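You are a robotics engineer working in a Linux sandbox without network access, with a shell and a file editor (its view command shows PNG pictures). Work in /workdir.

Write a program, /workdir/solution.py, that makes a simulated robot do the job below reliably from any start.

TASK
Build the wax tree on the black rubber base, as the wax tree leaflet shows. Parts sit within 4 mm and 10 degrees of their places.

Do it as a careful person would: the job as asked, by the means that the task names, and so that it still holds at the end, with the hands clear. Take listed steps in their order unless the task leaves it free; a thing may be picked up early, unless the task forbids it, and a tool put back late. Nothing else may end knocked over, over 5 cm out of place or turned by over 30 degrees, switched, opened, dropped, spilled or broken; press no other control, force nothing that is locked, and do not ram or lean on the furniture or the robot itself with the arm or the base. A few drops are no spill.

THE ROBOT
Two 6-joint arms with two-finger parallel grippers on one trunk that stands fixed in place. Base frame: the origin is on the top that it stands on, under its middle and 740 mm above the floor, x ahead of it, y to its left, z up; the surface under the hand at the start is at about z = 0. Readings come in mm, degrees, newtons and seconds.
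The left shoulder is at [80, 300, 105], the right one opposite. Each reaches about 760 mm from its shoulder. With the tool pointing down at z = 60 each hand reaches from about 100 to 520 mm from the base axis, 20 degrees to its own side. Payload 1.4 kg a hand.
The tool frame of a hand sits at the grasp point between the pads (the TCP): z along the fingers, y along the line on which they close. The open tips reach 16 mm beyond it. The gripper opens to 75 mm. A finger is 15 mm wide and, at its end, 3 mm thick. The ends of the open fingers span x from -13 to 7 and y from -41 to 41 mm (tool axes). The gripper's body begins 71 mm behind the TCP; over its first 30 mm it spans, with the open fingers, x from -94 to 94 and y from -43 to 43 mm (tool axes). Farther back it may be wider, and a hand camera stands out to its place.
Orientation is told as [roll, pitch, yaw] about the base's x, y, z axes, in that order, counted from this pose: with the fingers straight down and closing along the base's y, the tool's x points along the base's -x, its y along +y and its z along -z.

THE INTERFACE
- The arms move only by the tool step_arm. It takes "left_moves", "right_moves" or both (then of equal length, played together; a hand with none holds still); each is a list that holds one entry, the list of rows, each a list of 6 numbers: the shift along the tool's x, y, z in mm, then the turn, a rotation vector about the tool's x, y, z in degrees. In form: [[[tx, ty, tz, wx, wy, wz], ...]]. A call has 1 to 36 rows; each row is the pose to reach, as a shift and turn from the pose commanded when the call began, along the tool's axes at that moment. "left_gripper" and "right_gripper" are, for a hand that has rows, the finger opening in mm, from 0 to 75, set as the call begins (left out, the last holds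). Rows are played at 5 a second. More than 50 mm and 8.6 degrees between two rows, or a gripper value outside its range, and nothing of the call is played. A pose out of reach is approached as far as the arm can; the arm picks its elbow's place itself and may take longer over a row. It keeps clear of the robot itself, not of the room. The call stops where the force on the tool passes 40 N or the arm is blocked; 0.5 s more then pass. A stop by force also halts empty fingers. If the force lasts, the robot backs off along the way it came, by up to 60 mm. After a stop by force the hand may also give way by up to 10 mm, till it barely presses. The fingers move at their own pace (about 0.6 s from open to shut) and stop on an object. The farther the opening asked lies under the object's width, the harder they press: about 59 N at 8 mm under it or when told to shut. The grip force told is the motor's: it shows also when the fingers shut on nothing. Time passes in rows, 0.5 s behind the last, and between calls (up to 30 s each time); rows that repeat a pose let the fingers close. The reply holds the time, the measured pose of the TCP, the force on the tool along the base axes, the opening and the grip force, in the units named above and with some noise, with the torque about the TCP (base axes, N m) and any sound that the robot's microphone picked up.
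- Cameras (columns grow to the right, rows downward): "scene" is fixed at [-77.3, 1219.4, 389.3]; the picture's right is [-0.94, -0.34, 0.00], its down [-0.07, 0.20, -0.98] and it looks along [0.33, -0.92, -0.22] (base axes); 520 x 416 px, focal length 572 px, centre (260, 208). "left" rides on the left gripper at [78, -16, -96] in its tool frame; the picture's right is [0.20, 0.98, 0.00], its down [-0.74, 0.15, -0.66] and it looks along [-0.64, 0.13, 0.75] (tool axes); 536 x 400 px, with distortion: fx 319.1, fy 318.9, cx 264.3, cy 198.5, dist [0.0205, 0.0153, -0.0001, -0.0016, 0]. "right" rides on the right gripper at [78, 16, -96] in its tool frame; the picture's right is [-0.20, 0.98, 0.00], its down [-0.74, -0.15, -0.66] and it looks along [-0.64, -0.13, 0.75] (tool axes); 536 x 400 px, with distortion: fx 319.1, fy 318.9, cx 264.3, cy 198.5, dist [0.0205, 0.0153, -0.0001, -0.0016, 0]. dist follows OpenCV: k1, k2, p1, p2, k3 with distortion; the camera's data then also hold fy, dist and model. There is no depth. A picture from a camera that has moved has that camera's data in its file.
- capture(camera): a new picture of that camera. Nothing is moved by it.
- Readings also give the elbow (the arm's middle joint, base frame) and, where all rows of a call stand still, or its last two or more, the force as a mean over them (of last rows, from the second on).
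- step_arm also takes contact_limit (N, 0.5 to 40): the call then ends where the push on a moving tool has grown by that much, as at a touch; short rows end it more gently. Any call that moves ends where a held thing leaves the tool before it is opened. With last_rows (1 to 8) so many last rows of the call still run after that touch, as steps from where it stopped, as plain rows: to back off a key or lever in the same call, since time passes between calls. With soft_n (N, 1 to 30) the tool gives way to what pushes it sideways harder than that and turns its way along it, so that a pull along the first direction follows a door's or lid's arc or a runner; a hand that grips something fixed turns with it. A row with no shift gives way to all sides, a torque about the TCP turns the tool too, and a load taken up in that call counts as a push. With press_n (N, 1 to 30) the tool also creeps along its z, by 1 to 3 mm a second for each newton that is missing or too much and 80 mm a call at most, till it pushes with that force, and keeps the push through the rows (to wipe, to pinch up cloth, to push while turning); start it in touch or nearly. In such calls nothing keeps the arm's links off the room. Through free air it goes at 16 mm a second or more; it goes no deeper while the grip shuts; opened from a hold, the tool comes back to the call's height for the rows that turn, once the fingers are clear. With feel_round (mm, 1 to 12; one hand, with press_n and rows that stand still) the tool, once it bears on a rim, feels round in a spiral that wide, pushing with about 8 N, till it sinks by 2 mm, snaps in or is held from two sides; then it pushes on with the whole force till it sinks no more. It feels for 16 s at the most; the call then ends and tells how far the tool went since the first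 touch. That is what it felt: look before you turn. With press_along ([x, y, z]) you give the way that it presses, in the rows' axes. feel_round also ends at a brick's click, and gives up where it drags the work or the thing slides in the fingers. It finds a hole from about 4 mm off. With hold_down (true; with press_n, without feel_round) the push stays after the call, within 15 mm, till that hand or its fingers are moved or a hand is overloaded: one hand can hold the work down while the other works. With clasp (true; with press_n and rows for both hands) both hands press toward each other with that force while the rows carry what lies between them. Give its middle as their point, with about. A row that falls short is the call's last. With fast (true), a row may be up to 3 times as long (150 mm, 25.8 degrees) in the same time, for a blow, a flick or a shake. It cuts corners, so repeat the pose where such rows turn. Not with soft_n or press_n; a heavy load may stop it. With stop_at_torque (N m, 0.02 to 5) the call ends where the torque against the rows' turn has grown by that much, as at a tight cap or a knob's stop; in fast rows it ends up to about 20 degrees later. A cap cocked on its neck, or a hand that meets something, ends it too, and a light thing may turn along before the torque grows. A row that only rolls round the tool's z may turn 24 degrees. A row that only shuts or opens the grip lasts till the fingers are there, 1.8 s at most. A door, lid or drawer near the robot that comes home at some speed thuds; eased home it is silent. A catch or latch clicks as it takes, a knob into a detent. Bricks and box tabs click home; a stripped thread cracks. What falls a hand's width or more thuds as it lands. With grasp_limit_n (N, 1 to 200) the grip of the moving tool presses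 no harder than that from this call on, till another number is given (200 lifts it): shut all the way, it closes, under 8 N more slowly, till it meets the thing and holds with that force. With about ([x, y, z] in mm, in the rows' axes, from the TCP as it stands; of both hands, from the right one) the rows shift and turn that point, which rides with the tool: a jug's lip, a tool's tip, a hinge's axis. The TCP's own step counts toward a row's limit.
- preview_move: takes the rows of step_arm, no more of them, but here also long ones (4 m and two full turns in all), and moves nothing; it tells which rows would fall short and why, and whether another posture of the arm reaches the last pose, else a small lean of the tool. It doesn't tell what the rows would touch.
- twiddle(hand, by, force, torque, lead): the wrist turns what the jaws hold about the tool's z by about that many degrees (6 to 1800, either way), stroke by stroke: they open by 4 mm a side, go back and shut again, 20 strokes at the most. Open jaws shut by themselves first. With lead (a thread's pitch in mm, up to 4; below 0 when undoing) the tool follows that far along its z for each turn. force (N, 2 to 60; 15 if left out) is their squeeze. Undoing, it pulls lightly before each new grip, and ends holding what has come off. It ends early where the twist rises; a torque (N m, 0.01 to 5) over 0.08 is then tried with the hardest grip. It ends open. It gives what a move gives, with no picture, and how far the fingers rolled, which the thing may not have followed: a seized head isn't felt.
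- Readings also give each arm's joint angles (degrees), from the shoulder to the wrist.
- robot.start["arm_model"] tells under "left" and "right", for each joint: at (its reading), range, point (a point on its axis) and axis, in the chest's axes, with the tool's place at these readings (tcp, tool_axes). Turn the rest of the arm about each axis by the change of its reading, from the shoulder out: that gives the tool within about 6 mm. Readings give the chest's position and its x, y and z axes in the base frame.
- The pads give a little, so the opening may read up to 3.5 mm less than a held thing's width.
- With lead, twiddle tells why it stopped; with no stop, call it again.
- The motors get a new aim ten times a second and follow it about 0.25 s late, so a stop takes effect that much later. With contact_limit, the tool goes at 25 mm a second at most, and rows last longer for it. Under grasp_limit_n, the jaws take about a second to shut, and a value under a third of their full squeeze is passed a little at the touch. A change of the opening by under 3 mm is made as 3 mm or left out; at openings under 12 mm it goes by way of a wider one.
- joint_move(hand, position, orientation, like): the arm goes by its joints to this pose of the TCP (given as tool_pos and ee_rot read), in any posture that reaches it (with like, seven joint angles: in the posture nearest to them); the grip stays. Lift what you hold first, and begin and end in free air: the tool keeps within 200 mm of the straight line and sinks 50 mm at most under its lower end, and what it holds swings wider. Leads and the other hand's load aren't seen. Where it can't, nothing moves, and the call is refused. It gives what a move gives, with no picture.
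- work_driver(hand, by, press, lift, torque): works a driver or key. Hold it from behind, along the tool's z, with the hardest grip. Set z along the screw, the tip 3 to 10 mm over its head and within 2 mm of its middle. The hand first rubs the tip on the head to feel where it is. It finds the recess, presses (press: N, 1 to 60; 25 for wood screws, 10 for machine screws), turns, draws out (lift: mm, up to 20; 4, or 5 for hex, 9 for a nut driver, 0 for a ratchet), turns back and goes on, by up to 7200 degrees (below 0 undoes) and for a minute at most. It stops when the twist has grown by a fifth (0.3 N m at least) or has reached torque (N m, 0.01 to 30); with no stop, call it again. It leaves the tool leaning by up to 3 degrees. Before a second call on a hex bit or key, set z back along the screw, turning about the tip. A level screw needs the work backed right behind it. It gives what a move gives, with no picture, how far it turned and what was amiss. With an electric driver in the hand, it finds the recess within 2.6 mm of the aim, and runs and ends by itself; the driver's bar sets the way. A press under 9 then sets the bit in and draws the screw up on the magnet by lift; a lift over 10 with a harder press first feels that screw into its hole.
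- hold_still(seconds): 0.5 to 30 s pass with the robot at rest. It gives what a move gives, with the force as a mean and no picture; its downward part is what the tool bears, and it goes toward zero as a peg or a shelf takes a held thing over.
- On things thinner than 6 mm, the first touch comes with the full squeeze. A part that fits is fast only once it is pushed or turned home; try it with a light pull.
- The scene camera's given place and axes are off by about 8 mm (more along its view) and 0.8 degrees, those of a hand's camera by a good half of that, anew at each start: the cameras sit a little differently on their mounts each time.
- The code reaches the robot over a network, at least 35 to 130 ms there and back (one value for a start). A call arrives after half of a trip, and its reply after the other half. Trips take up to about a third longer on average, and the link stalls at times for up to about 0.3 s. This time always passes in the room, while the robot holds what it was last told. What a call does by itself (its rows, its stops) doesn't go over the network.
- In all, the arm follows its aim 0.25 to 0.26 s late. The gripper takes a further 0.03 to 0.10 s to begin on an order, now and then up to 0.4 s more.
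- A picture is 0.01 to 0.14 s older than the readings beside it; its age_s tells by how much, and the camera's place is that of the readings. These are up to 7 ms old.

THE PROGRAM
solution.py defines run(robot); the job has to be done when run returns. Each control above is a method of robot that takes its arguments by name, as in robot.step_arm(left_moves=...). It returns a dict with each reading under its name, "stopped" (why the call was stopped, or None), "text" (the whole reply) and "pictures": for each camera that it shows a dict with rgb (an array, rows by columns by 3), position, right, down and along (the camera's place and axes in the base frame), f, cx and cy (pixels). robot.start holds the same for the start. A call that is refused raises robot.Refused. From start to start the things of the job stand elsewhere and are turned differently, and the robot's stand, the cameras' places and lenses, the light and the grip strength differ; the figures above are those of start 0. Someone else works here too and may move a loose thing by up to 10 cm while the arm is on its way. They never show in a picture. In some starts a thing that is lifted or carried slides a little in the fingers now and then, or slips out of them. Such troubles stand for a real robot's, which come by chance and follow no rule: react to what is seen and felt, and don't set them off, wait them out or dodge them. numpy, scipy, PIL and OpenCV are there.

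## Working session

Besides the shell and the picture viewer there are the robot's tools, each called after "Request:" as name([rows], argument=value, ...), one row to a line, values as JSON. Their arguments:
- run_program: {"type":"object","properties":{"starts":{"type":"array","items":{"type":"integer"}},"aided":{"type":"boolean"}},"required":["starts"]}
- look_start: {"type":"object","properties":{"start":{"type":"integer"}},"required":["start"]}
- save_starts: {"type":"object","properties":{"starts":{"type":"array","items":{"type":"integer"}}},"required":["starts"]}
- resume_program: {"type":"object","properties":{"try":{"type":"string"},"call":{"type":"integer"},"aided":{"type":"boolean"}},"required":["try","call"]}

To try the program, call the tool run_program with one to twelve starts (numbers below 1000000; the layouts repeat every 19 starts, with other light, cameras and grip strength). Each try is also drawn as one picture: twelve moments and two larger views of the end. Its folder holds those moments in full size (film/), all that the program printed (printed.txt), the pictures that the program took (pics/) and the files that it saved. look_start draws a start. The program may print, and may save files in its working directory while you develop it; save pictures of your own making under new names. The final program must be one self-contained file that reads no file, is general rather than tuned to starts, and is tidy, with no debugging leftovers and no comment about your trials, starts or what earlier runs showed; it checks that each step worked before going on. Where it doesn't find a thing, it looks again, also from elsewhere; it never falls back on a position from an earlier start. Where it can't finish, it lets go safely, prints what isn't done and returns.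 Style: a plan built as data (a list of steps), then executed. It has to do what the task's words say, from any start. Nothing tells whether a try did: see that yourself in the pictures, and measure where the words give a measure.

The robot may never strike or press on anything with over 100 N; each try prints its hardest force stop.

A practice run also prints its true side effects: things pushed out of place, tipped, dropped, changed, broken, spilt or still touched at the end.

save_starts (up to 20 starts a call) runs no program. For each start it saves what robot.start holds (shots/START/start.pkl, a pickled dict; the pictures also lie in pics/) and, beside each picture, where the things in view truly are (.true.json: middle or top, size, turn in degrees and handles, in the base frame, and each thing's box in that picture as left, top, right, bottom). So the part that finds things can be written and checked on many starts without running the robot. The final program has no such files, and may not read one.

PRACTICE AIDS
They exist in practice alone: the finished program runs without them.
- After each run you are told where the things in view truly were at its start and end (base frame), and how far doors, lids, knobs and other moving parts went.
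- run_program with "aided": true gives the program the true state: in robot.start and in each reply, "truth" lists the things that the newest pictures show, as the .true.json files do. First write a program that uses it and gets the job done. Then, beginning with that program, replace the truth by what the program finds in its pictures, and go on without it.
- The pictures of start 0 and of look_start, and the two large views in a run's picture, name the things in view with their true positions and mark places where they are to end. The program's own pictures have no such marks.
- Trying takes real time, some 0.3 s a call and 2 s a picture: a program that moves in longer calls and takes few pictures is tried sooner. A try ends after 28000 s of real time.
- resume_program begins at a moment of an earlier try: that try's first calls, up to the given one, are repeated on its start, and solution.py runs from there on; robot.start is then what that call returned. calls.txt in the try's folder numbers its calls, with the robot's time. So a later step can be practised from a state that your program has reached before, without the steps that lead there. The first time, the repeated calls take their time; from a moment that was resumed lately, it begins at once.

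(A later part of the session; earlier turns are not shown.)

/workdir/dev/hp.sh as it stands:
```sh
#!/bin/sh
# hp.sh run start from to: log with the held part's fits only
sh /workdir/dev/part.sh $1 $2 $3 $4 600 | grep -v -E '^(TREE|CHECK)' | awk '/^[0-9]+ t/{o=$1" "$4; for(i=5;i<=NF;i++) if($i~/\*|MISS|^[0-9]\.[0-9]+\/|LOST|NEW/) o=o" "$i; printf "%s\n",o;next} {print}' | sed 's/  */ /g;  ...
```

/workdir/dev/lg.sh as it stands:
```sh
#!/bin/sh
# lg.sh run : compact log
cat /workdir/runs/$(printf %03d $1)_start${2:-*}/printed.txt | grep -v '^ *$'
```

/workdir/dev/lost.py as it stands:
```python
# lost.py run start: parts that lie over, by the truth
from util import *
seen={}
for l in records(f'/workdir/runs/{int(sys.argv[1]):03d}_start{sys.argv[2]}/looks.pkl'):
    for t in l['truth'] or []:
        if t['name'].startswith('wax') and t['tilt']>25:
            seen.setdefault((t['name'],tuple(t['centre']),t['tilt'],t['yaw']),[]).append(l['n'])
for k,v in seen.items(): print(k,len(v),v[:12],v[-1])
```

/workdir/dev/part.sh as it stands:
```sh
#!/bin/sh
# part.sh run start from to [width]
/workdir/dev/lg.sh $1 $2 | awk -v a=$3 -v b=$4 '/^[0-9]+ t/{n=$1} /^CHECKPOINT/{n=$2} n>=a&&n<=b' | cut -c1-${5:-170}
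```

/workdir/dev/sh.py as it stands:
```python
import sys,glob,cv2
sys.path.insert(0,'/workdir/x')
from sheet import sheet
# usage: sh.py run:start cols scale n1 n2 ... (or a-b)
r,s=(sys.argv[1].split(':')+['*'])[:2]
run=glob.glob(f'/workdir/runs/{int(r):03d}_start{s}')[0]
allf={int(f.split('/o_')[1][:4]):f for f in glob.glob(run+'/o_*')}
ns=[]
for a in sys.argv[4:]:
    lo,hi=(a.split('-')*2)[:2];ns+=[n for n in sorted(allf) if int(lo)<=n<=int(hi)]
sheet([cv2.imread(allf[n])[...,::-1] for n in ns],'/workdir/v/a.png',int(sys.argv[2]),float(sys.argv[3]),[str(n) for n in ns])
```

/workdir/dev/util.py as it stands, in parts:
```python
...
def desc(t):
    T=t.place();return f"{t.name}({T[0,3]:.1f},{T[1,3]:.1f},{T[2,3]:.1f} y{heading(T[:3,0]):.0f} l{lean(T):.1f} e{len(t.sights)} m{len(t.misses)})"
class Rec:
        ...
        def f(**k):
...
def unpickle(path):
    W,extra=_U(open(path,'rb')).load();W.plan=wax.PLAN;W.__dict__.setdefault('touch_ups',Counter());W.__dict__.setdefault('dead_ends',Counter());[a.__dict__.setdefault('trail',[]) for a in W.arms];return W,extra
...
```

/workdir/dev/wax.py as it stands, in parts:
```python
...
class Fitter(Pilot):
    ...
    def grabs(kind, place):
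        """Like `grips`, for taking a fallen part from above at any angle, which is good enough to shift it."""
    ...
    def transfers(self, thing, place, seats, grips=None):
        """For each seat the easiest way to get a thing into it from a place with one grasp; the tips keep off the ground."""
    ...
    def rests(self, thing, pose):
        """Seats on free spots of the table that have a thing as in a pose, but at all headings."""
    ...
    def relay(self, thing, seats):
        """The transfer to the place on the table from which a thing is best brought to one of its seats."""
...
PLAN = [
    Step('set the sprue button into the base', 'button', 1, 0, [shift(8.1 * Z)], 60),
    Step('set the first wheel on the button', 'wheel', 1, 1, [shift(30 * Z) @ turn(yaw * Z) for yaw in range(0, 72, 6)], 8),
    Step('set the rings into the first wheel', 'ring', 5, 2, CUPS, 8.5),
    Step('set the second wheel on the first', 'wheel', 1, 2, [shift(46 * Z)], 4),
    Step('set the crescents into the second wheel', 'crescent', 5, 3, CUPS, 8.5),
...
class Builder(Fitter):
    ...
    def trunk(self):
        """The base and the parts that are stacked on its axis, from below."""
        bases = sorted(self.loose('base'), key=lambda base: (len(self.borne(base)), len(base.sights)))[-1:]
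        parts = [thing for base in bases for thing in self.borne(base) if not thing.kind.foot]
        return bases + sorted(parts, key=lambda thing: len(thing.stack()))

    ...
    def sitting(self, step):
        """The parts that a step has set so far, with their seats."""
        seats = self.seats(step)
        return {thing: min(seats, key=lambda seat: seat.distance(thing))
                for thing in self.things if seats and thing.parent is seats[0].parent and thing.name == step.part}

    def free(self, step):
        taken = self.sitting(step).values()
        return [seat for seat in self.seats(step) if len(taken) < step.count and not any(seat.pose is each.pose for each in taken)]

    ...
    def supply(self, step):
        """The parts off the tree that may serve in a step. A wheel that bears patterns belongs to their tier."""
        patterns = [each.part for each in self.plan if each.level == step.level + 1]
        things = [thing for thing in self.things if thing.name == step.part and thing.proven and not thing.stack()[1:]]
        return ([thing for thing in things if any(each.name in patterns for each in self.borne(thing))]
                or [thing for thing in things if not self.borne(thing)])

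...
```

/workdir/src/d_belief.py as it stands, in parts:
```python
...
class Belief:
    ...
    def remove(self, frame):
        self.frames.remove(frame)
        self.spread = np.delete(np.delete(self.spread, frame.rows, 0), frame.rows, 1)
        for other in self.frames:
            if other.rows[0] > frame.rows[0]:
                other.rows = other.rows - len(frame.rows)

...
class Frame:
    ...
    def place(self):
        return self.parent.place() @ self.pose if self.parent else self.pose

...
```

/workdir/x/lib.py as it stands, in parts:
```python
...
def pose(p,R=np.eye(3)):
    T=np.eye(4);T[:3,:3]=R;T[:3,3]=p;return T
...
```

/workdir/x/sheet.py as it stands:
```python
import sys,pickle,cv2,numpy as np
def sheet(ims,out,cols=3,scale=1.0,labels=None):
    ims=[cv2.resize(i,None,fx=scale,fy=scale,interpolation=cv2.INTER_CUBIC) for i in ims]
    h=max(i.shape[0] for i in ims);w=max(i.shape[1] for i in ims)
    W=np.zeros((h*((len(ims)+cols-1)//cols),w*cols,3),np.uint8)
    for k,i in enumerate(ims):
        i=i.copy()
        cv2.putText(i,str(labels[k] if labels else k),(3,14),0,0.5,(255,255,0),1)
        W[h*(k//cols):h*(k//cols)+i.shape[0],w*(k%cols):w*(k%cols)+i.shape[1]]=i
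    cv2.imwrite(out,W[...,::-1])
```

View /workdir/v/a.png

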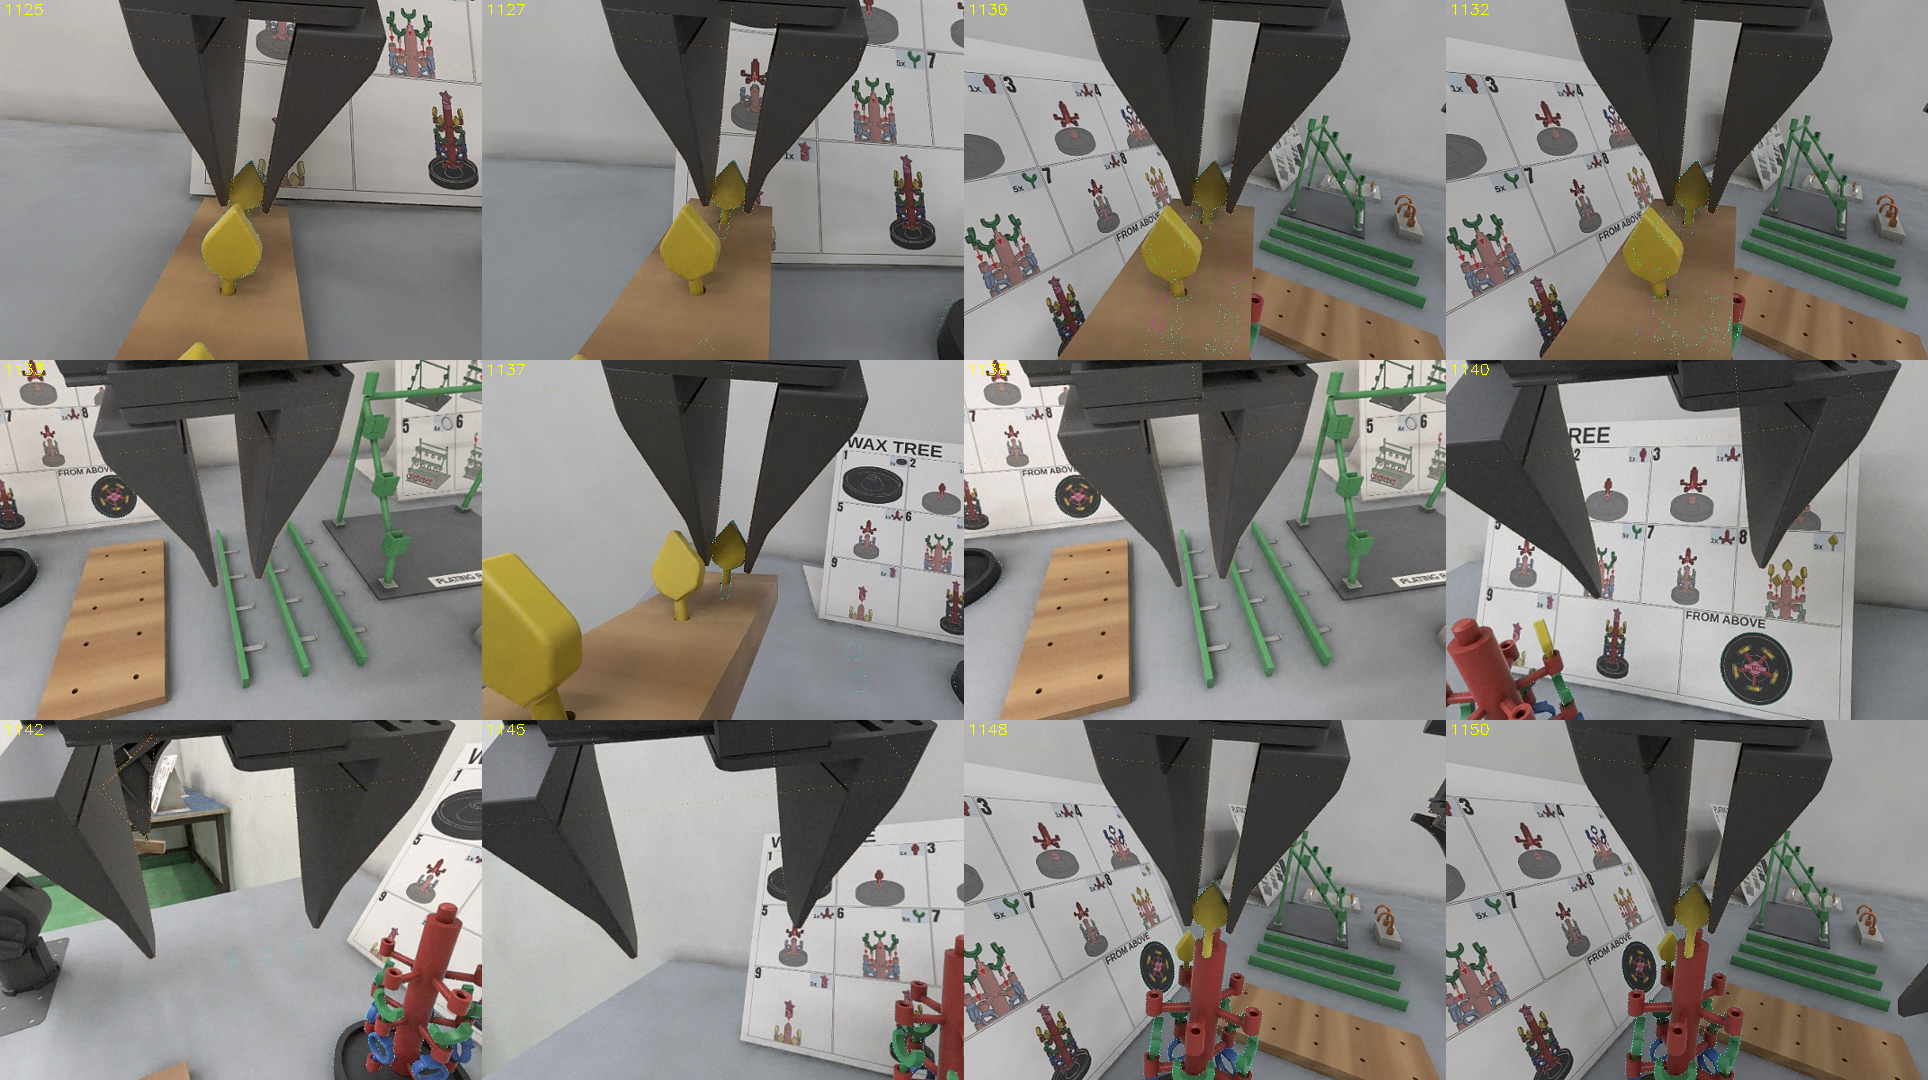

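```bash
cd /workdir/dev && sh part.sh 25 25 994 1022 250 | grep -v -E '^(CHECK)' | head -60; sh part.sh 25 25 1056 1076 250 | head -50;  python lost.py 25 25
```

```text
994 t1293.3 look l dr0.98/57/4 st0.94/78/1
      glide left [ 17. -26. 131.  64.  23. -65.] err [ 0.01 -0.12 -0.29 -0.07  0.02 -0.09] [217. 377.  94.] F [ 1.  -0.6  0.9]
996 t1295.8 look l dr*1.00/39/1 dr1.00/37/4 st1.00/66/14
in hand [ 0.41 -0.15 -0.46 -0.4  -1.87 -0.51]
   !! DROP 996 drop [216.68 381.78  61.83]
      grip (17.3,) 17.3 0.1
Trying again: dropped on purpose.
      grip (0,) 0.0 3.5
999 t1298.7 look l dr1.00/37/2 st0.97/69/12 0.77/71/5 NEW ['drop(200.0,383.5,16.6 y73 l94.6 e1 m0)']
1000 t1298.7 look r wh0.95/103/1 wh0.95/40/0 cr0.98/44/1 dr1.00/35/0 cr0.95/21/2 dr0.97/31/1 cr0.98/46/2 cr0.88/24/3 cr0.67/17/5
      glide left [ 17. -27. 126.  68.  18. -52.] err [-0.06  0.19  0.23 -0.21 -0.05 -0.13] [211. 366. 110.] F [ 1.  -0.9  0.1]
      glide left [ 21. -32. 126.  77.  -4.  23.] err [ 0.42 -0.04 -0.22 -0.01 -0.19  0.18] [161. 346. 127.] F [0.4 0.3 0.7]
1003 t1307.5 look l ba1.00/54/0 dr0.97/29/7 st1.00/23/6
      glide left [ 27. -18. 120.  83.   1.  17.] err [ 0.29  0.   -0.12 -0.15 -0.08  0.11] [154. 368. 130.] F [ 0.3 -0.7  0.1]
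1005 t1310.4 look l dr1.00/26/1 st0.98/54/5 0.76/42/5 NEW ['drop(213.1,386.7,-11.3 y71 l53.1 e1 m0)']
      glide left [ 20.  -8. 112.  80.  -3. -39.] err [-0.02  0.15 -0.42 -0.01  0.13  0.13] [236. 325. 130.] F [ 1.  -0.2  1. ]
1007 t1315.5 look l ba1.00/43/0 ri1.00/32/4 dr1.00/21/22 st1.00/50/7 0.93/46/47 dr0.93/46/20~7
      glide left [ 16. -16. 105.  81.   0.   0.] err [ 0.1   0.18 -0.22  0.2  -0.18 -0.09] [224. 344. 177.] F [1.5 0.9 1.7]
1009 t1319.4 look l wh0.94/33/4 wh0.96/56/1 wh0.98/53/1 ba1.00/57/1 0.92/37/25 dr0.92/37/19 cr1.00/35/3 cr0.89/37/3 ri0.99/71/2 ri1.00/32/1 dr1.00/22/12 st0.98/48/4 0.91/44/45 dr0.91/44/8
      glide left [  1. -32. 126.  77.  -4.  23.] err [ 0.14 -0.12  0.04 -0.02 -0.02 -0.05] [169. 308. 126.] F [0.3 0.3 0.7]
1011 t1323.2 look l wh0.92/53/3 ba1.00/68/1 wh0.93/59/1 dr0.96/23/3 cr0.98/41/3 cr1.00/27/1 ri1.00/61/4 st0.98/54/3 ri1.00/32/2 ri1.00/36/1 0.80/46/50 dr0.80/46/6
      glide left [ 16. -18. 120.  83.  -1. -17.] err [-0.1  -0.12  0.03  0.06  0.16 -0.03] [174. 315. 129.] F [-0.3 -0.4  1. ]
1013 t1327.8 look l wh1.00/29/2 ba1.00/41/0 ri1.00/36/2 dr1.00/25/12 st0.98/51/4 0.88/43/45 dr0.88/43/3
      glide left [ 22. -18. 118.  73.   7. -47.] err [ 0.09  0.1  -0.12 -0.05 -0.05  0.11] [225. 354. 127.] F [ 0.8 -0.3  0.6]
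1015 t1331.2 look l dr1.00/27/3 st0.97/34/4 0.82/51/34 dr0.82/51/3
      glide left [ 24. -18. 118.  70.   0.   0.] err [ 0.22  0.23 -0.37 -0.14 -0.09 -0.09] [218. 369. 127.] F [0.5 1.  0.7]
1017 t1335.0 look l ba1.00/45/1 dr1.00/31/2 st0.98/60/6 0.89/56/57 dr0.89/56/10
      glide left [18.  5. 99. 79.  3. 41.] err [-0.04 -0.07 -0.02 -0.19  0.   -0.06] [268. 408. 131.] F [1.  0.2 0.7]
1019 t1338.9 look l wh1.00/37/1 ba1.00/32/0 st0.98/61/6 dr1.00/26/8 ri0.95/20/3 1.00/45/46 dr1.00/45/10
      glide left [ 38.  -5. 109.  80.   2.  19.] err [ 0.09  0.17  0.05  0.03 -0.22  0.19] [185. 421. 129.] F [ 0.5  0.1 -0.4]
1021 t1342.7 look l st0.98/58/1 dr0.90/49/16
TREE bu +0/0 | wh +2/0 | ri +2/0 +1/0 +3/0 -1/0 -1/0 | wh +1/0 | cr +3/0 -1/1 +1/1 +3/7 +0/0 | wh -0/0 | dr +0/4 +3/1 -1/0
choose cost 12  0.0 s
PICK 1021 left drop(260.4,377.9,5.1 y86 l0.3 e12 m0) width 6 tilt 25
      glide left [ 12. -16. 123.  64.  24. -70.] err [ 0.03  0.11 -0.07  0.   -0.15  0.19] [259. 372. 103.] F [1.  1.2 0.9]
1056 t1397.2 look r wh0.97/97/3 wh0.97/37/0 cr0.95/37/3 dr0.95/21/1 dr0.97/31/1 cr0.97/29/3 cr0.97/33/2 dr*0.91/11/1 cr0.74/27/2 cr0.64/22/3
      in seat [ 0.14  0.03  5.89  0.02  0.46 -1.83] sd [0.28 0.11 0.26] on [339.19 233.78 129.48  -0.19   0.23  21.18]
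      grip (np.float64(8.6),) 8.7 0.1
      grip (np.float64(17.3),) 17.7 0.1
1059 t1400.1 look l wh0.96/203/0 wh0.99/83/0 dr0.99/75/1 dr0.98/59/4 dr0.85/54/8 cr1.00/53/3 cr0.95/44/1 cr0.98/50/4 cr0.89/18/3 ri0.87/23/6 ri0.90/41/3
      in seat [-0.37  1.02 -1.63  1.74  0.08  3.4 ] sd [0.54 0.2  0.89] on [339.33 234.34 129.52  -0.16   0.24  21.3 ]
1060 t1400.1 look r wh0.97/98/1 wh0.95/38/1 cr0.92/39/3 dr0.91/23/2 dr0.94/31/0 cr0.96/25/2 cr0.97/33/2 cr0.70/30/2
      in seat [-0.23  0.99 -1.7   1.64  0.04  3.4 ] sd [0.47 0.19 0.89] on [339.26 234.08 129.41  -0.18   0.22  21.21]
      glide left [ -4.   4.  77.  80. -19.  49.] err [ 0.01 -0.33  0.28 -0.11 -0.01  0.02] [360. 256. 221.] F [-1.2  0.3 -1. ]
1062 t1403.0 look l wh0.99/123/0 dr1.00/30/0 dr1.00/31/1 dr0.97/35/5 dr1.00/28/2 cr0.88/24/4 cr1.00/15/2 cr1.00/21/0 le1.00/52/3
      in seat [-0.24  1.03 -1.17  2.12 -1.75  2.04] sd [0.44 0.19 0.58] on [339.31 233.6  129.57  -0.02   0.12  21.15]
1063 t1403.0 look r wh0.96/95/1 wh0.97/36/1 cr0.95/37/1 dr0.96/24/2 dr0.97/31/1 cr0.97/29/2 cr0.97/33/2 dr1.00/19/3 cr0.77/26/2
      in seat [-0.58  0.97 -0.31  2.15 -2.76  2.02] sd [0.33 0.19 0.19] on [339.16 233.58 129.51  -0.05   0.13  21.17]
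CHECKPOINT 1063
TREE bu +0/0 | wh -2/0 | ri +2/0 +1/0 +3/0 -1/0 -1/0 | wh +1/0 | cr +3/0 -1/1 +1/0 +3/7 +0/0 | wh -0/0 | dr +0/4 +2/3 +1/1 -2/0
choose cost inf  2.1 s
Trying again: no way is seen to set the drops into the third wheel.
1064 t1403.0 look l wh0.99/124/0 dr1.00/30/1 dr1.00/31/1 dr0.97/36/1 dr0.96/27/2 cr0.92/24/3 cr1.00/16/1 cr1.00/20/0 le1.00/53/1
1065 t1403.0 look r wh0.97/95/1 wh0.97/36/1 cr0.89/37/2 dr1.00/24/2 dr0.97/31/1 cr0.93/29/2 cr0.97/33/2 dr0.94/18/1 cr0.77/26/2 crMISS
      glide right [ 41. -28. 110.  84.  -0.   1.] err [-0.25  0.21  0.14 -0.21  0.23 -0.4 ] [ 154. -221.  182.] F [-0.6  0.5 -0.4]
      glide right [ -2. -35. 104.  86.   2.  -4.] err [ 0.49  0.08  0.04  0.07 -0.01 -0.72] [ 166. -303.  217.] F [-0.6  1.8 -1. ]
      glide right [  0. -28. 110.  84.   0.   0.] err [ 0.31  0.33 -0.24  0.09 -0.29  0.01] [ 178. -302.  184.] F [0.1 0.  0. ]
      glide left [  6.   4.  73.  84. -13.  48.] err [-0.01 -0.14  0.15  0.08  0.07 -0.19] [354. 321. 236.] F [0.3 0.3 0.9]
      glide left [15. 10. 81. 83. -7. 48.] err [-0.02 -0.05  0.11 -0.11 -0.04  0.4 ] [338. 383. 177.] F [ 1.5 -0.5  1.1]
1071 t1420.7 look l wh0.98/49/2 wh0.99/77/1 wh0.94/83/1 ba1.00/80/1 dr1.00/43/0 cr0.94/18/3 cr1.00/34/1 ri0.95/64/2 ri1.00/35/3 ri0.94/32/1 cr0.86/14/1 cr0.97/58/3
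CHECKPOINT 1071
TREE bu -0/0 | wh -2/0 | ri +2/0 +1/0 +3/0 -1/0 -1/0 | wh +1/0 | cr +3/0 -1/1 +1/0 +3/7 +0/0 | wh -0/0 | dr +0/4 +2/4 +1/1 -2/0
choose cost inf  1.9 s
Trying again: no way is seen to set the drops into the third wheel.
1072 t1420.7 look l wh1.00/49/2 wh0.96/76/1 wh0.94/82/1 ba1.00/80/0 dr1.00/43/0 cr1.00/56/2 cr0.95/20/1 cr0.97/30/1 ri0.94/69/1 ri0.97/31/2 ri0.94/32/2
1073 t1420.7 look r 
CHECKPOINT 1073
TREE bu -0/0 | wh -2/0 | ri +2/0 +1/0 +3/0 -1/0 -1/0 | wh +1/0 | cr +3/0 -1/1 +1/0 +3/7 +0/0 | wh -0/0 | dr +0/4 +2/4 +1/1 -2/0
choose cost inf  1.9 s
Trying again: no way is seen to set the drops into the third wheel.
1074 t1420.7 look l wh0.98/49/2 wh0.96/77/1 wh0.93/82/0 ba1.00/80/0 dr1.00/43/0 cr0.98/56/3 cr0.95/20/1 cr0.97/30/0 ri0.96/71/1 ri1.00/31/2 ri0.91/32/2
1075 t1420.7 look r 
CHECKPOINT 1075
TREE bu -0/0 | wh -2/0 | ri +2/0 +1/0 +3/0 -1/0 -1/0 | wh +1/0 | cr +3/0 -1/1 +1/0 +3/7 +0/0 | wh -0/0 | dr +0/4 +2/4 +1/1 -2/0
CHECKPOINT 1075
TREE bu -0/0 | wh -2/0 | ri +2/0 +1/0 +3/0 -1/0 -1/0 | wh +1/0 | cr +3/0 -1/1 +1/0 +3/7 +0/0 | wh -0/0 | dr +0/4 +2/4 +1/1 -2/0
choose cost 6  0.2 s
PICK 1075 left star(314.4,459.0,-0.2 y110 l0.4 e12 m0) width 7 tilt 30
      glide left [ 23.   1.  99.  66.  23. -68.] err [-0.05  0.03  0.32 -0.43  0.03 -0.  ] [329. 444. 140.] F [-0.3 -0.5  0. ]
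      glide left [ 23.   6. 104.  67.  29. -84.] err [-0.08  0.01 -0.12 -0.02 -0.3   0.38] [317. 453. 101.] F [-0.1  0.1  0.4]
('wax drop pattern', (234.0, 382.0, 17.0), 90, -94.0) 19 [999, 1000, 1003, 1005, 1007, 1009, 1011, 1013, 1015, 1017, 1019, 1021] 1078
```

```bash
cd /workdir/dev && python lost.py 25 23; sh hp.sh 25 23 1150 1262 170 | cut -c1-170 | head -150
```

```text
('wax drop pattern', (153.0, 400.0, 17.0), 90, -91.0) 83 [918, 919, 921, 923, 925, 927, 929, 931, 933, 935, 937, 939] 1139
('wax drop pattern', (152.0, 400.0, 17.0), 90, -91.0) 35 [945, 948, 950, 951, 953, 954, 956, 957, 959, 960, 962, 963] 1003
('wax drop pattern', (154.0, 401.0, 71.0), 90, -91.0) 1 [1141] 1141
('wax drop pattern', (273.0, 164.0, 49.0), 92, -151.0) 1 [1148] 1148
('wax drop pattern', (272.0, 166.0, 3.0), 90, -152.0) 15 [1153, 1159, 1161, 1163, 1165, 1167, 1169, 1171, 1173, 1174, 1176, 1182] 1188
('wax drop pattern', (274.0, 167.0, 3.0), 90, -169.0) 1 [1190] 1190
('wax drop pattern', (273.0, 168.0, 57.0), 90, -169.0) 1 [1192] 1192
('wax drop pattern', (271.0, 170.0, 51.0), 93, -153.0) 1 [1195] 1195
('wax drop pattern', (274.0, 170.0, 3.0), 90, -152.0) 11 [1200, 1201, 1202, 1203, 1204, 1210, 1212, 1214, 1216, 1218, 1220] 1220
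('wax drop pattern', (273.0, 170.0, 4.0), 90, -153.0) 1 [1222] 1222
('wax drop pattern', (273.0, 169.0, 49.0), 90, -153.0) 1 [1224] 1224
('wax drop pattern', (179.0, -88.0, 62.0), 43, -92.0) 1 [1587] 1587
('wax drop pattern', (188.0, -89.0, 3.0), 90, -100.0) 1 [1592] 1592
1153 l
choose cost 79 2.2 s
PICK 1153 right drop(264.8,184.7,2.6 y29 l90.4 e6 m0) width 17 tilt 63
 glide left [-39. -9. 109. 75. 1. 12.] err [ 0.1 -0.15 0.4 0.09 0.17 -0. ] [228. 183. 141.] F [ 0.1 -0.1 0.3]
 glide left [ 30. -28. 110. 84. 0. 0.] err [0.12 0.32 0.08 0.2 0.11 0.11] [184. 374. 187.] F [ 0. 0.2 -0.3]
 glide right [ 0. -43. 111. 84. -2. 1.] err [-0.39 -0.12 0.31 -0.29 0.52 -0.79] [ 187. -299. 220.] F [-0.2 1.4 0.5]
 glide right [ 51. -28. 110. 84. 0. 0.] err [ 0.04 -0.09 0.17 0.86 0.83 -0.71] [ 144. -174. 188.] F [0.4 0.5 0. ]
 glide right [ 51. 42. 67. 64. 25. 114.] err [ 0.34 -0.19 -0.05 0.2 -0.36 -0.74] [273. 162. 79.] F [-1.6 -0.9 0.2]
1159 r
 glide right [ 51. 43. 71. 58. 26. 114.] err [ 0.12 0.03 -0.23 0.37 -0.39 -0.4 ] [279. 161. 50.] F [0.6 1.1 0.4]
1161 r
 glide right [ 51. 46. 74. 54. 26. 114.] err [ 0.13 0.11 -0.07 0.31 -0.02 -0.29] [277. 161. 20.] F [ 0.6 0.2 -0.1]
1163 r
 error [ 2.3 1.26 -1.44 -0.24 0.3 -0.17]
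 nudge [0. 0.25 0. 0. 0. 2.77] got [ 0.06 0.17 -0.01 0.09 0.29 2.23]
1165 r
 error [ 1.72 0.6 -0.78 -0.28 -0.06 0.46]
 nudge [ 0. 0. 0. -0.28 -0.44 0. ] got [-0.03 -0.01 0. -0.02 0.01 -0.01]
1167 r
 error [ 1.79 0.75 -0.86 -0.51 0.16 0.45]
 nudge [ 0. 0. 0. 0. -0.3 1.37] got [ 0.05 0.01 -0.02 0.1 0.09 0.71]
1169 r
 error [ 1.77 0.66 -1.05 -0.57 0.15 0.65]
 nudge [ 0. -0. -0. -0.26 -0.47 0.08] got [ 0.03 -0.02 0.02 -0.07 -0.07 -0.01]
1171 r
 error [ 1.87 0.78 -1.13 -0.73 0.34 0.64]
 nudge [ 0. -0. 0. 0. -0.34 1.4 ] got [-0.05 0.02 -0.02 0.07 0.06 0.08]
1173 r
 error [ 1.98 0.94 -1.15 -0.88 0.45 0.63]
Trying again: the right arm does not reach that far.
1174 l
 glide right [ 51. 44. 67. 63. 27. 116.] err [ 0.01 0.83 0.11 -0.18 0.01 -0.2 ] [277. 162. 56.] F [-0.4 0.3 -0.6]
1176 r
choose cost 112 relay 2.0 s
PICK 1176 left drop(264.7,185.3,2.5 y29 l89.4 e7 m0) width 18.19933892928762 tilt 79
 glide right [ 51. -28. 110. 85. 1. -1.] err [-0.24 0.05 0.05 -0.11 0.36 0.21] [ 144. -174. 188.] F [ 0.6 -0.1 0.3]
 glide right [ 0. -43. 111. 84. -1. 1.] err [ 0.3 -0.38 0.36 -0.61 -1.17 1.06] [ 188. -302. 220.] F [ 0. 1.3 -1.1]
 glide right [ 0. -28. 110. 84. 0. 0.] err [-0.09 0.11 0.2 -0.09 -0.09 0.4 ] [ 215. -298. 190.] F [ 0. -0.9 -0.3]
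 glide left [-39. -9. 109. 74. 1. 12.] err [-0.07 -0.05 -0.37 0.05 -0. 0.27] [233. 179. 139.] F [-0.3 -0.6 -0.1]
 glide left [-50. 9. 109. 70. 12. 59.] err [-0.23 -0.08 -0.34 -0.24 -0.02 -0.37] [276. 157. 81.] F [ 1. -1.3 0.2]
1182 l
 glide left [-50. 11. 114. 63. 12. 59.] err [-0.37 -0.22 0.47 -0.06 -0.17 -0.07] [273. 162. 48.] F [-1.4 0.5 -1.2]
1184 l
 glide left [-49. 13. 118. 57. 12. 59.] err [-0.21 -0.08 0.28 0.11 -0.05 -0.15] [274. 163. 19.] F [-0.4 0.7 0.3]
1186 l
 error [ 3.05 -1.8 -1.8 -0.23 -0.41 0. ]
 nudge [ 0. 0.62 -0. -0.7 0.34 0. ] got [-0.14 0.3 0. -0.8 0.29 -0.08]
1188 l
 grip (0,) 15.8 27.6
1190 l dr*0.98/60/6
 glide left [-50. 9. 111. 69. 12. 58.] err [ 0.03 -0.09 0.28 0.01 0. 0.19] [274. 162. 72.] F [0.8 0.1 0.8]
1192 l dr*1.00/62/1
in hand [ -0.66 -1.61 2.78 -10.28 2.13 14.18]
 glide left [-47. 5. 107. 74. 7. 43.] err [-0.26 0.06 0.16 0.18 -0.02 -0.14] [256. 167. 99.] F [-0.9 -1.5 -0.2]
 glide left [-43. 17. 102. 75. 6. 50.] err [-0.02 -0.09 0.37 0.31 -0.21 -0.1 ] [277. 166. 65.] F [-0.4 0. 0.2]
1195 l dr*1.00/61/1
 glide left [-43. 21. 108. 66. 5. 50.] err [-0.08 -0.18 0.22 -0.23 -0.1 -0.01] [280. 166. 22.] F [ 0.3 -1.8 0.2]
 grip ((19.1),) 18.7 0.1
 grip ((27.8),) 27.7 0.0
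 glide left [-43. 16. 100. 77. 5. 50.] err [-0.08 0.23 0.01 -0.03 -0. 0.1 ] [279. 165. 76.] F [ 0.9 -0.5 0.1]
1200 l
choose cost inf 1.8 s
Trying again: no way is seen to set the drops into the third wheel.
1201 l
1202 r
choose cost inf 2.0 s
Trying again: no way is seen to set the drops into the third wheel.
1203 l
1204 r
choose cost 100 2.2 s
PICK 1204 right drop(266.1,188.2,1.3 y29 l88.0 e7 m0) width 17 tilt 57
 glide left [-43. -6. 105. 81. 2. 25.] err [ 0.05 -0.01 -0.15 0.06 0.02 -0.28] [227. 180. 146.] F [0.7 0.2 0.6]
 glide left [ 30. -28. 110. 84. 0. 0.] err [ 0.4 0.23 -0.44 0.38 0.01 0.2 ] [184. 375. 189.] F [-0.8 -1. 0.5]
 glide right [ 0. -43. 111. 84. -1. 1.] err [-0.03 -0.28 0.29 -0.83 0.19 0.34] [ 189. -299. 221.] F [-1.4 0.5 -0.3]
 glide right [ 51. -28. 110. 85. 1. -1.] err [-0.22 0.22 0.19 -0.2 0.96 -0.9 ] [ 144. -174. 187.] F [ 0.5 -1.4 0.1]
 glide right [ 50. 47. 60. 70. 31. 114.] err [-0.07 -0.42 0.37 -0.23 -0.04 -0.37] [280. 163. 81.] F [0.3 0.2 1.2]
1210 r
 glide right [ 50. 47. 65. 64. 30. 114.] err [ 0.02 0.04 -0.42 0.49 -0.02 -0.09] [281. 164. 52.] F [-0.9 0. 0.4]
1212 r
 glide right [ 50. 49. 69. 59. 30. 114.] err [-0.02 -0.03 -0.22 0.35 0.03 0.08] [281. 164. 23.] F [-0.4 0.4 0.4]
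1214 r
 error [-0.48 1.19 -2.71 0.03 -0.16 0.09]
 nudge [ 0. 0.6 -0. -0.25 0.41 0. ] got [-0. 0.15 -0.03 -0.78 0.29 -0.02]
1216 r
 error [-1.74 -1.54 -3. -0.46 -0.11 0.08]
 nudge [ 0. -0. 0.76 0. 0. 0.58] got [ 0.05 -0.05 0.39 -0.06 -0.05 0.84]
1218 r
 error [-1.47 -0.69 -1.89 -0.35 -0.28 0.33]
 nudge [ 0. 0.35 0. 0. 0. -1.7 ] got [ 0.02 0.19 -0.05 0.05 0.01 -1.43]
1220 r
 grip (0,) 16.0 26.0
1222 r dr*1.00/61/1
 glide right [ 50. 47. 60. 69. 30. 113.] err [-0.14 0.83 0.53 -0.57 0.07 -0.08] [282. 165. 65.] F [-0.7 0.2 -0.3]
1224 r dr*1.00/61/1
in hand [-0.84 -2.45 1.72 -3.9 -0.69 -1.4 ]
 glide right [53. 32. 61. 60. 19. 40.] err [ 0.08 0.85 1.2 -0.03 -0.11 0.36] [276. 141. 149.] F [-0.6 -1.3 -1.7]
 glide right [ 55. 40. 37. 32. 17. -14.] err [-0.14 -0.46 0.05 -0.53 0.03 0.3 ] [369. 244. 322.] F [-2.1 -3.2 -2.9]
 glide right [ 55. 47. 37. 38. 17. -14.] err [ 0.1 0.2 0.59 0.42 -0.2 -0. ] [370. 247. 207.] F [-1.6 -1.3 -0.5]
1228 r dr*0.98/50/3  [-0.65 0.64 44.66 -3.44 1.93 0.55] on [372.88 235.1 129.55 0.2 0.14 -8.65]
 glide left [ 13. -36. 110. 74. -25. 34.] err [-0.24 -0.08 -0.26 -0.47 0.02 0.24] [243. 296. 229.] F [ 0.7 -1.4 0.1]
1230 r dr*0.98/50/1  [-0.62 0.83 44.68 -3.13 1.86 0.91] on [372.88 235.11 129.55 0.16 0.11 -8.69]
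1231 l dr*1.00/31/9  [-0.24 2.81 44.65 -0.92 1.54 1.37] on [372.87 235.16 129.55 0.16 0.13 -8.74]
 glide right [ 56. 44. 47. 31. 16. -12.] err [-0.37 0.87 -0.06 -0.09 0.09 -0.26] [376. 247. 182.] F [ 0.4 0.4 -0.8]
1233 r 0.96/77/354 0.96/77/39 drMISS 1.00/53/120  [-4.29 -3.72 19.77 1.62 -1.37 0.78] on [369.47 231.24 129.26 2.61 -2.04 -9.44]
1234 l dr*0.97/33/3 0.96/48/43 crMISS 0.87/31/33  [-0.95 2.22 21.22 -0.94 0.66 0.24] on [372.81 235.26 129.56 0.06 0.19 -9.22]
 error [-5.07 6.92 -0.4 0.14 0.11 -0.13]
 nudge [ 0. 0.52 -0.48 -0. 0. 1.99] got [ 0.01 0.19 -0.17 0.14 -0.11 2.01]
1236 r  [ 0.95 2.16 20.53 -1.04 -1.19 -1.16] on [372.92 235.25 129.48 -0.02 0.19 -8.94]
1237 l dr*1.00/30/3 crMISS  [ 0.89 2. 20.53 -1.03 -1.19 -1.4 ] on [372.92 235.22 129.46 -0.01 0.19 -8.91]
 error [ 2.1 4.9 -0.27 -0.2 -1.27 0.82]
 nudge [ 0. 0.45 -0.46 0. 0. 0.17] got [-0.02 0.42 -0.29 0. 0.03 0.06]
1239 r  [-0.51 0.62 18.24 -1.06 -1.78 -1.6 ] on [372.85 235.14 129.44 0.04 -0.08 -8.9 ]
1240 l 0.81/88/86 dr*1.00/31/3 0.98/48/269 0.83/20/100  [-0.73 -0.1 18.11 -0.74 -1.82 -1.74] on [372.67 234.81 129.4 0.21 -0.15 -8.86]
 error [-4.66 -1.57 0.21 -0.21 -1.7 1.01]
 nudge [ 0. -0.16 0. 0.23 0.23 0. ] got [-0.01 0.01 -0.02 0.57 0.15 0. ]
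1242 r 0.71/197/55 drMISS 1.00/40/47  [-1.63 -0.63 15.64 0.63 -3.3 -1.49] on [370.39 233.17 129.26 0.84 -1.64 -8.92]
1243 l dr*1.00/32/2 1.00/27/161 0.97/33/549 0.97/33/54  [-1.59 -0.75 15.57 0.81 -3.33 -1.73] on [370.24 233.34 129.59 0.92 -1.78 -8.9 ]
 error [-4.88 0.48 0.72 0.61 -2.93 1.01]
 nudge [ 0. -0.36 -0. 0.24 1.51 -3.92] got [-0.15 -0.13 0.09 0.4 1.46 -3.7 ]
1245 r  [-1.19 0.61 15.32 1.04 -1.29 1.29] on [370.26 233.32 129.64 0.9 -1.83 -8.99]
1246 l dr*1.00/33/2  [-1.51 0.94 15.49 0.79 -1.37 0.96] on [370.04 234.09 129.59 0.65 -1.93 -8.83]
 error [-3.88 6.55 0.72 0.88 -1.43 -0.54]
 nudge [ 0. -0.21 0. -0.43 0. 1.68] got [-0.03 -0.75 0.23 -1.78 -0.13 1.5 ]
1248 r whMISS 0.87/114/797 drMISS dr*0.68/34/2  [14.67 -6.69 22. 5.31 3.98 11.07] on [377.67 230.32 129.62 7.65 3.28 -19.55]
1249 l 1.00/23/53 dr*1.00/32/3 0.76/37/26  [ 3.33 -0.92 29.45 -2.59 0.38 0.83] on [373.59 235.53 129.44 -0.42 0. -9.39]
 error [ 8.11 -10.65 -2.01 -0.67 -0.21 -0.48]
 nudge [ 0. 0.39 0.76 0. 0. -3.14] got [-0.02 0.55 0.19 0.12 0.01 -2.79]
1251 r 0.84/50/33  [ 0.49 -2.56 20.51 -0.66 2.49 2.43] on [373.61 234.13 129.76 0.58 0.03 -9.65]
1252 l dr*1.00/34/2  [-0.05 -0.51 21.33 -1.46 2.52 1.55] on [373.43 235.61 129.47 -0.23 0.14 -8.86]
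 error [-3.23 -4.71 -0.42 -0.04 1.58 -0.88]
 nudge [ 0. -0. 0.47 0. 0. 0.1 ] got [ 0.03 -0.03 0.07 -0.02 -0. 0.01]
1254 r  [ 0. -0.52 21.23 -1.4 2.75 1.62] on [373.36 235.61 129.46 -0.16 0.29 -8.89]
1255 l dr*1.00/34/2  [-0.03 -0.54 21.23 -1.41 2.73 1.56] on [373.38 235.59 129.45 -0.17 0.26 -8.88]
 error [-3.26 -4.79 -0.4 0.02 1.74 -0.88]
 nudge [ 0. -0. 0.47 0. 0. 0.1 ] got [ 0.02 -0.05 0.8 -0.03 0. 0.09]
1257 r 0.76/201/72 0.99/79/313 1.00/54/56 0.82/66/35  [-4.53 -2.87 12.97 2.43 -0.13 1.55] on [367.82 233.62 129.86 2.85 -2.36 -8.83]
1258 l dr*0.97/31/3 0.87/52/51 0.94/31/118 0.88/26/107  [-2.68 -1.38 13.79 1.2 1.03 1.22] on [370.37 233.78 129.8 1.62 -1.15 -8.69]
 error [-10.18 -1.56 1.08 1.37 0.44 -0.68]
 nudge [ 0. -0.59 -0. 0.28 0. 1.94] got [ 0.1 -0.32 0.29 0.31 -0. 1.81]
1260 r 0.87/62/82 1.00/29/83 1.00/29/26  [-0.9 0.31 14.33 1.24 -1.48 0.36] on [369.73 233.8 129.92 1.6 -1.86 -8.84]
1261 l 0.90/91/31 dr*1.00/33/2  [-1.4 -0.79 14.25 1.34 -1.63 0.22] on [369.31 233.69 129.85 1.64 -2.05 -8.74]
 error [-3.53 1.46 0.99 1.18 -1.64 -0.12]
 nudge [ 0. -0.45 0. 0. 0.28 0. ] got [-0.09 -0.2 -0.22 0.19 0.2 -0.01]
```

```bash
cd /workdir/dev && python sh.py 25:23 3 0.6 1228 1231 1233 1234 1248 1249 && cp ../v/a.png ../v/b.png && python sh.py 25:25 3 0.6 999 1003 1005 1007 1009 1019
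```

```text
(no output)
```

View /workdir/v/b.png

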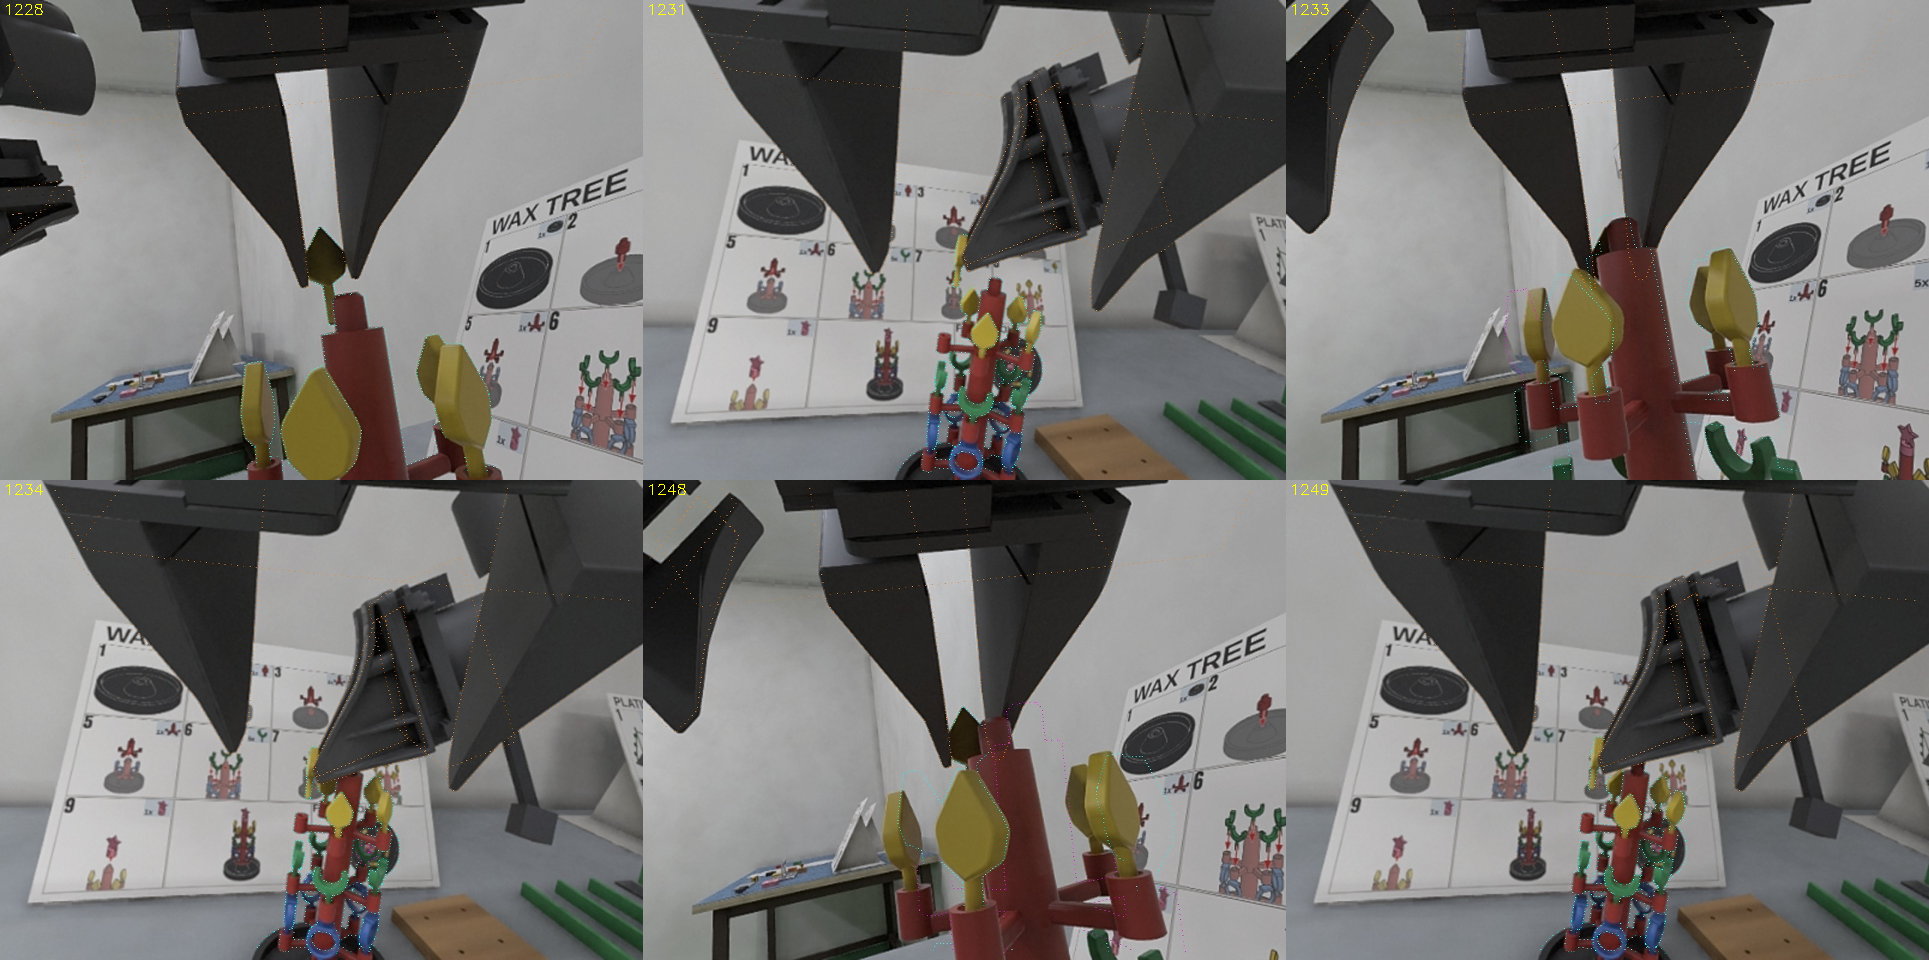

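View /workdir/v/a.png

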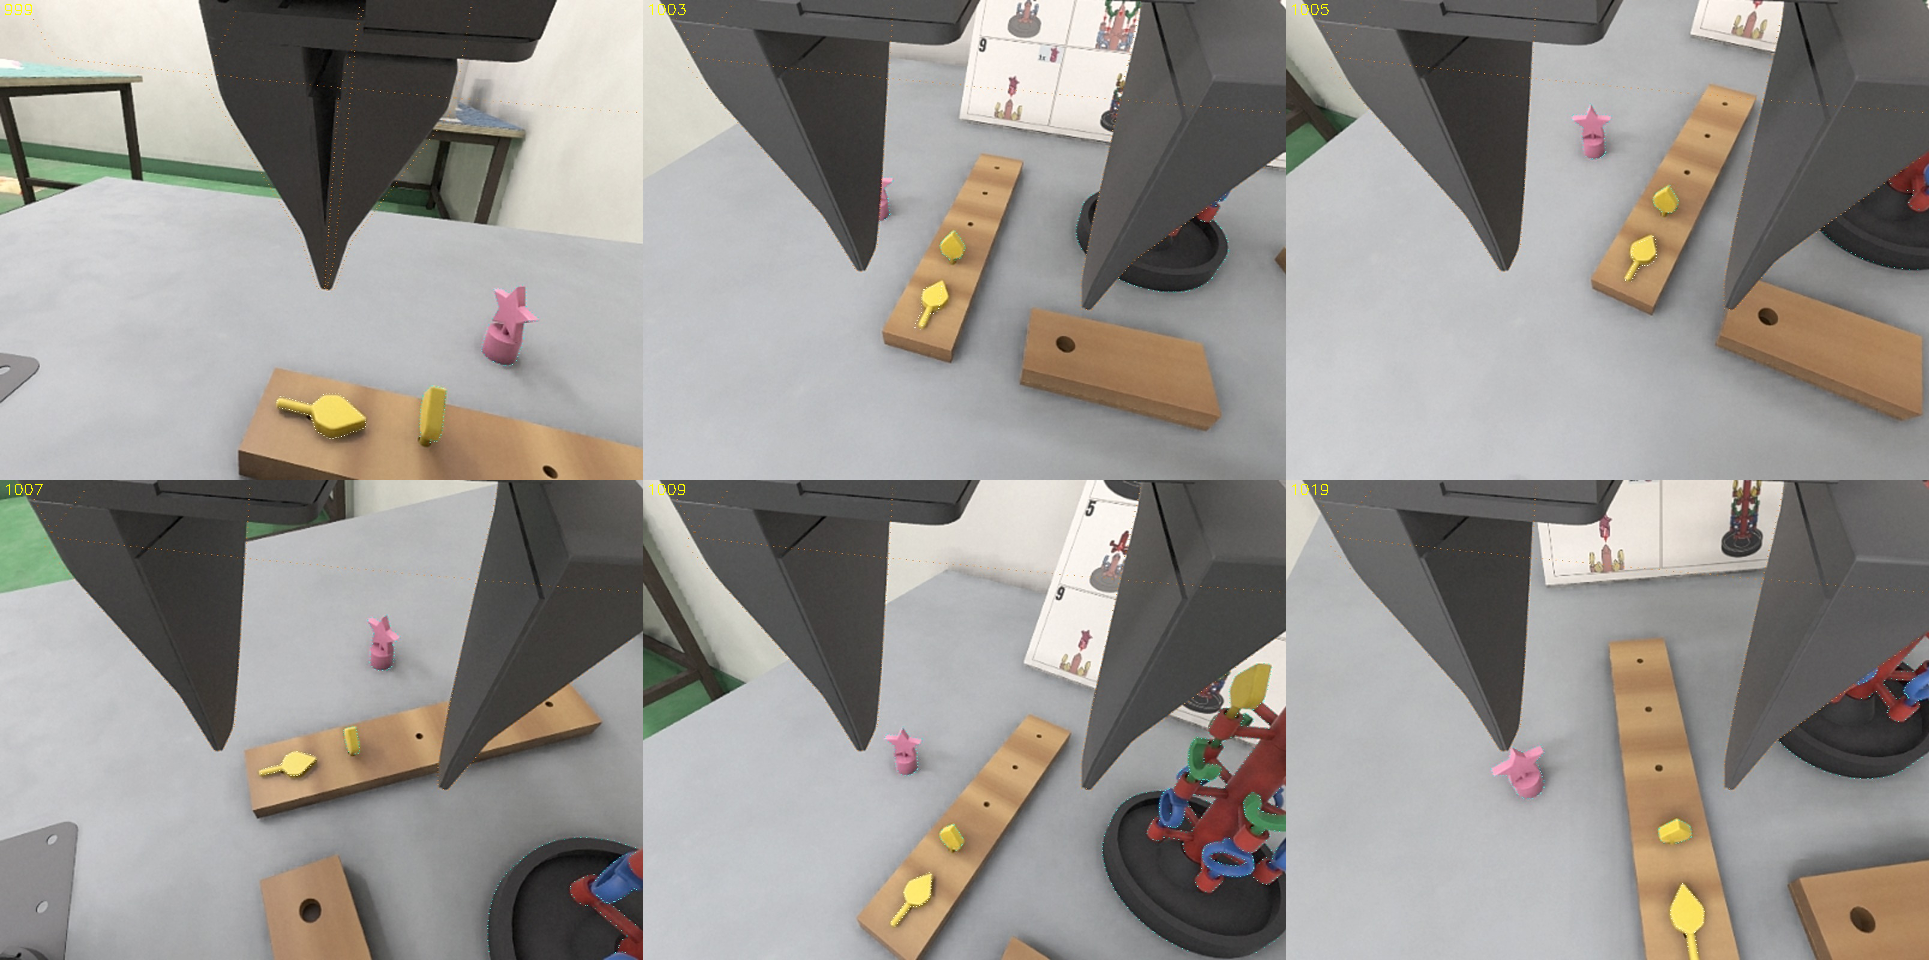

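```bash
cd /workdir && for d in runs/024_start25 runs/025_start25 runs/021_start9; do ls $d/pics 2>/dev/null | wc -l; done; ls shots | head -3; ls shots/3; ls shots/3/pics; cd dev; cat > t.py <<'E'
from util import *
W,_=unpickle('/workdir/runs/025_start25/ck_1063.pkl')
t=W.supply(PLAN[6])[0];print(desc(t));print(t.pose);print(np.sqrt(np.diag(W.belief.spread))[t.rows])
seats=W.free(PLAN[6]);print([s.place()[:3,3] for s in seats], W.trunk()[0].pose[:3,3])
print([f.cost for f in W.transfers(t,t.pose,W.rests(t,t.pose),W.grabs(t.kind,t.pose))][:12])
for s in seats: print(W.relay(t,[s]).cost)
for o,s in W.sitting(PLAN[6]).items():
    W.things.remove(o);print(s.place()[:3,3],W.relay(t,[s]).cost,W.transfers(t,t.pose,[s])[0].cost);W.things.append(o)
E
OMP_NUM_THREADS=1 python t.py
```

```text
0
0
0
0
1
10
pics
start.pkl
000_left.json
000_left.png
000_left.true.json
000_right.json
000_right.png
000_right.true.json
000_scene.json
000_scene.png
000_scene.true.json
drop(199.5,382.7,17.2 y84 l89.1 e4 m0)
[[  0.11  -0.02   0.99 199.55]
 [  0.99  -0.01  -0.11 382.69]
 [  0.01   1.     0.02  17.21]
 [  0.     0.     0.     1.  ]]
[0.63 0.25 0.81 0.3  0.34 0.51]
[array([331.23, 203.61, 132.96])] [339.45 233.66   0.24]
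[np.float64(10.36660482356886), np.float64(10.436694697922892), np.float64(10.443778837710695), np.float64(10.384463049129854), np.float64(10.285692919985088), np.float64(10.483227189323777), np.float64(13.297959796965444), np.float64(13.920087983336169), np.float64(13.934698385261951), np.float64(13.959849593206604), np.float64(12.927792373601699), np.float64(10.264140005925388)]
inf
[308.22 231.87 132.97] 36.0921754194385 26.290476923315268
[363.2  253.16 132.84] 61.60536383824562 46.7163147563931
[365.22 216.77 132.88] 49.71347527844027 39.998226667853444
[327.97 262.49 132.89] 36.38555284870752 26.671648080182138
```

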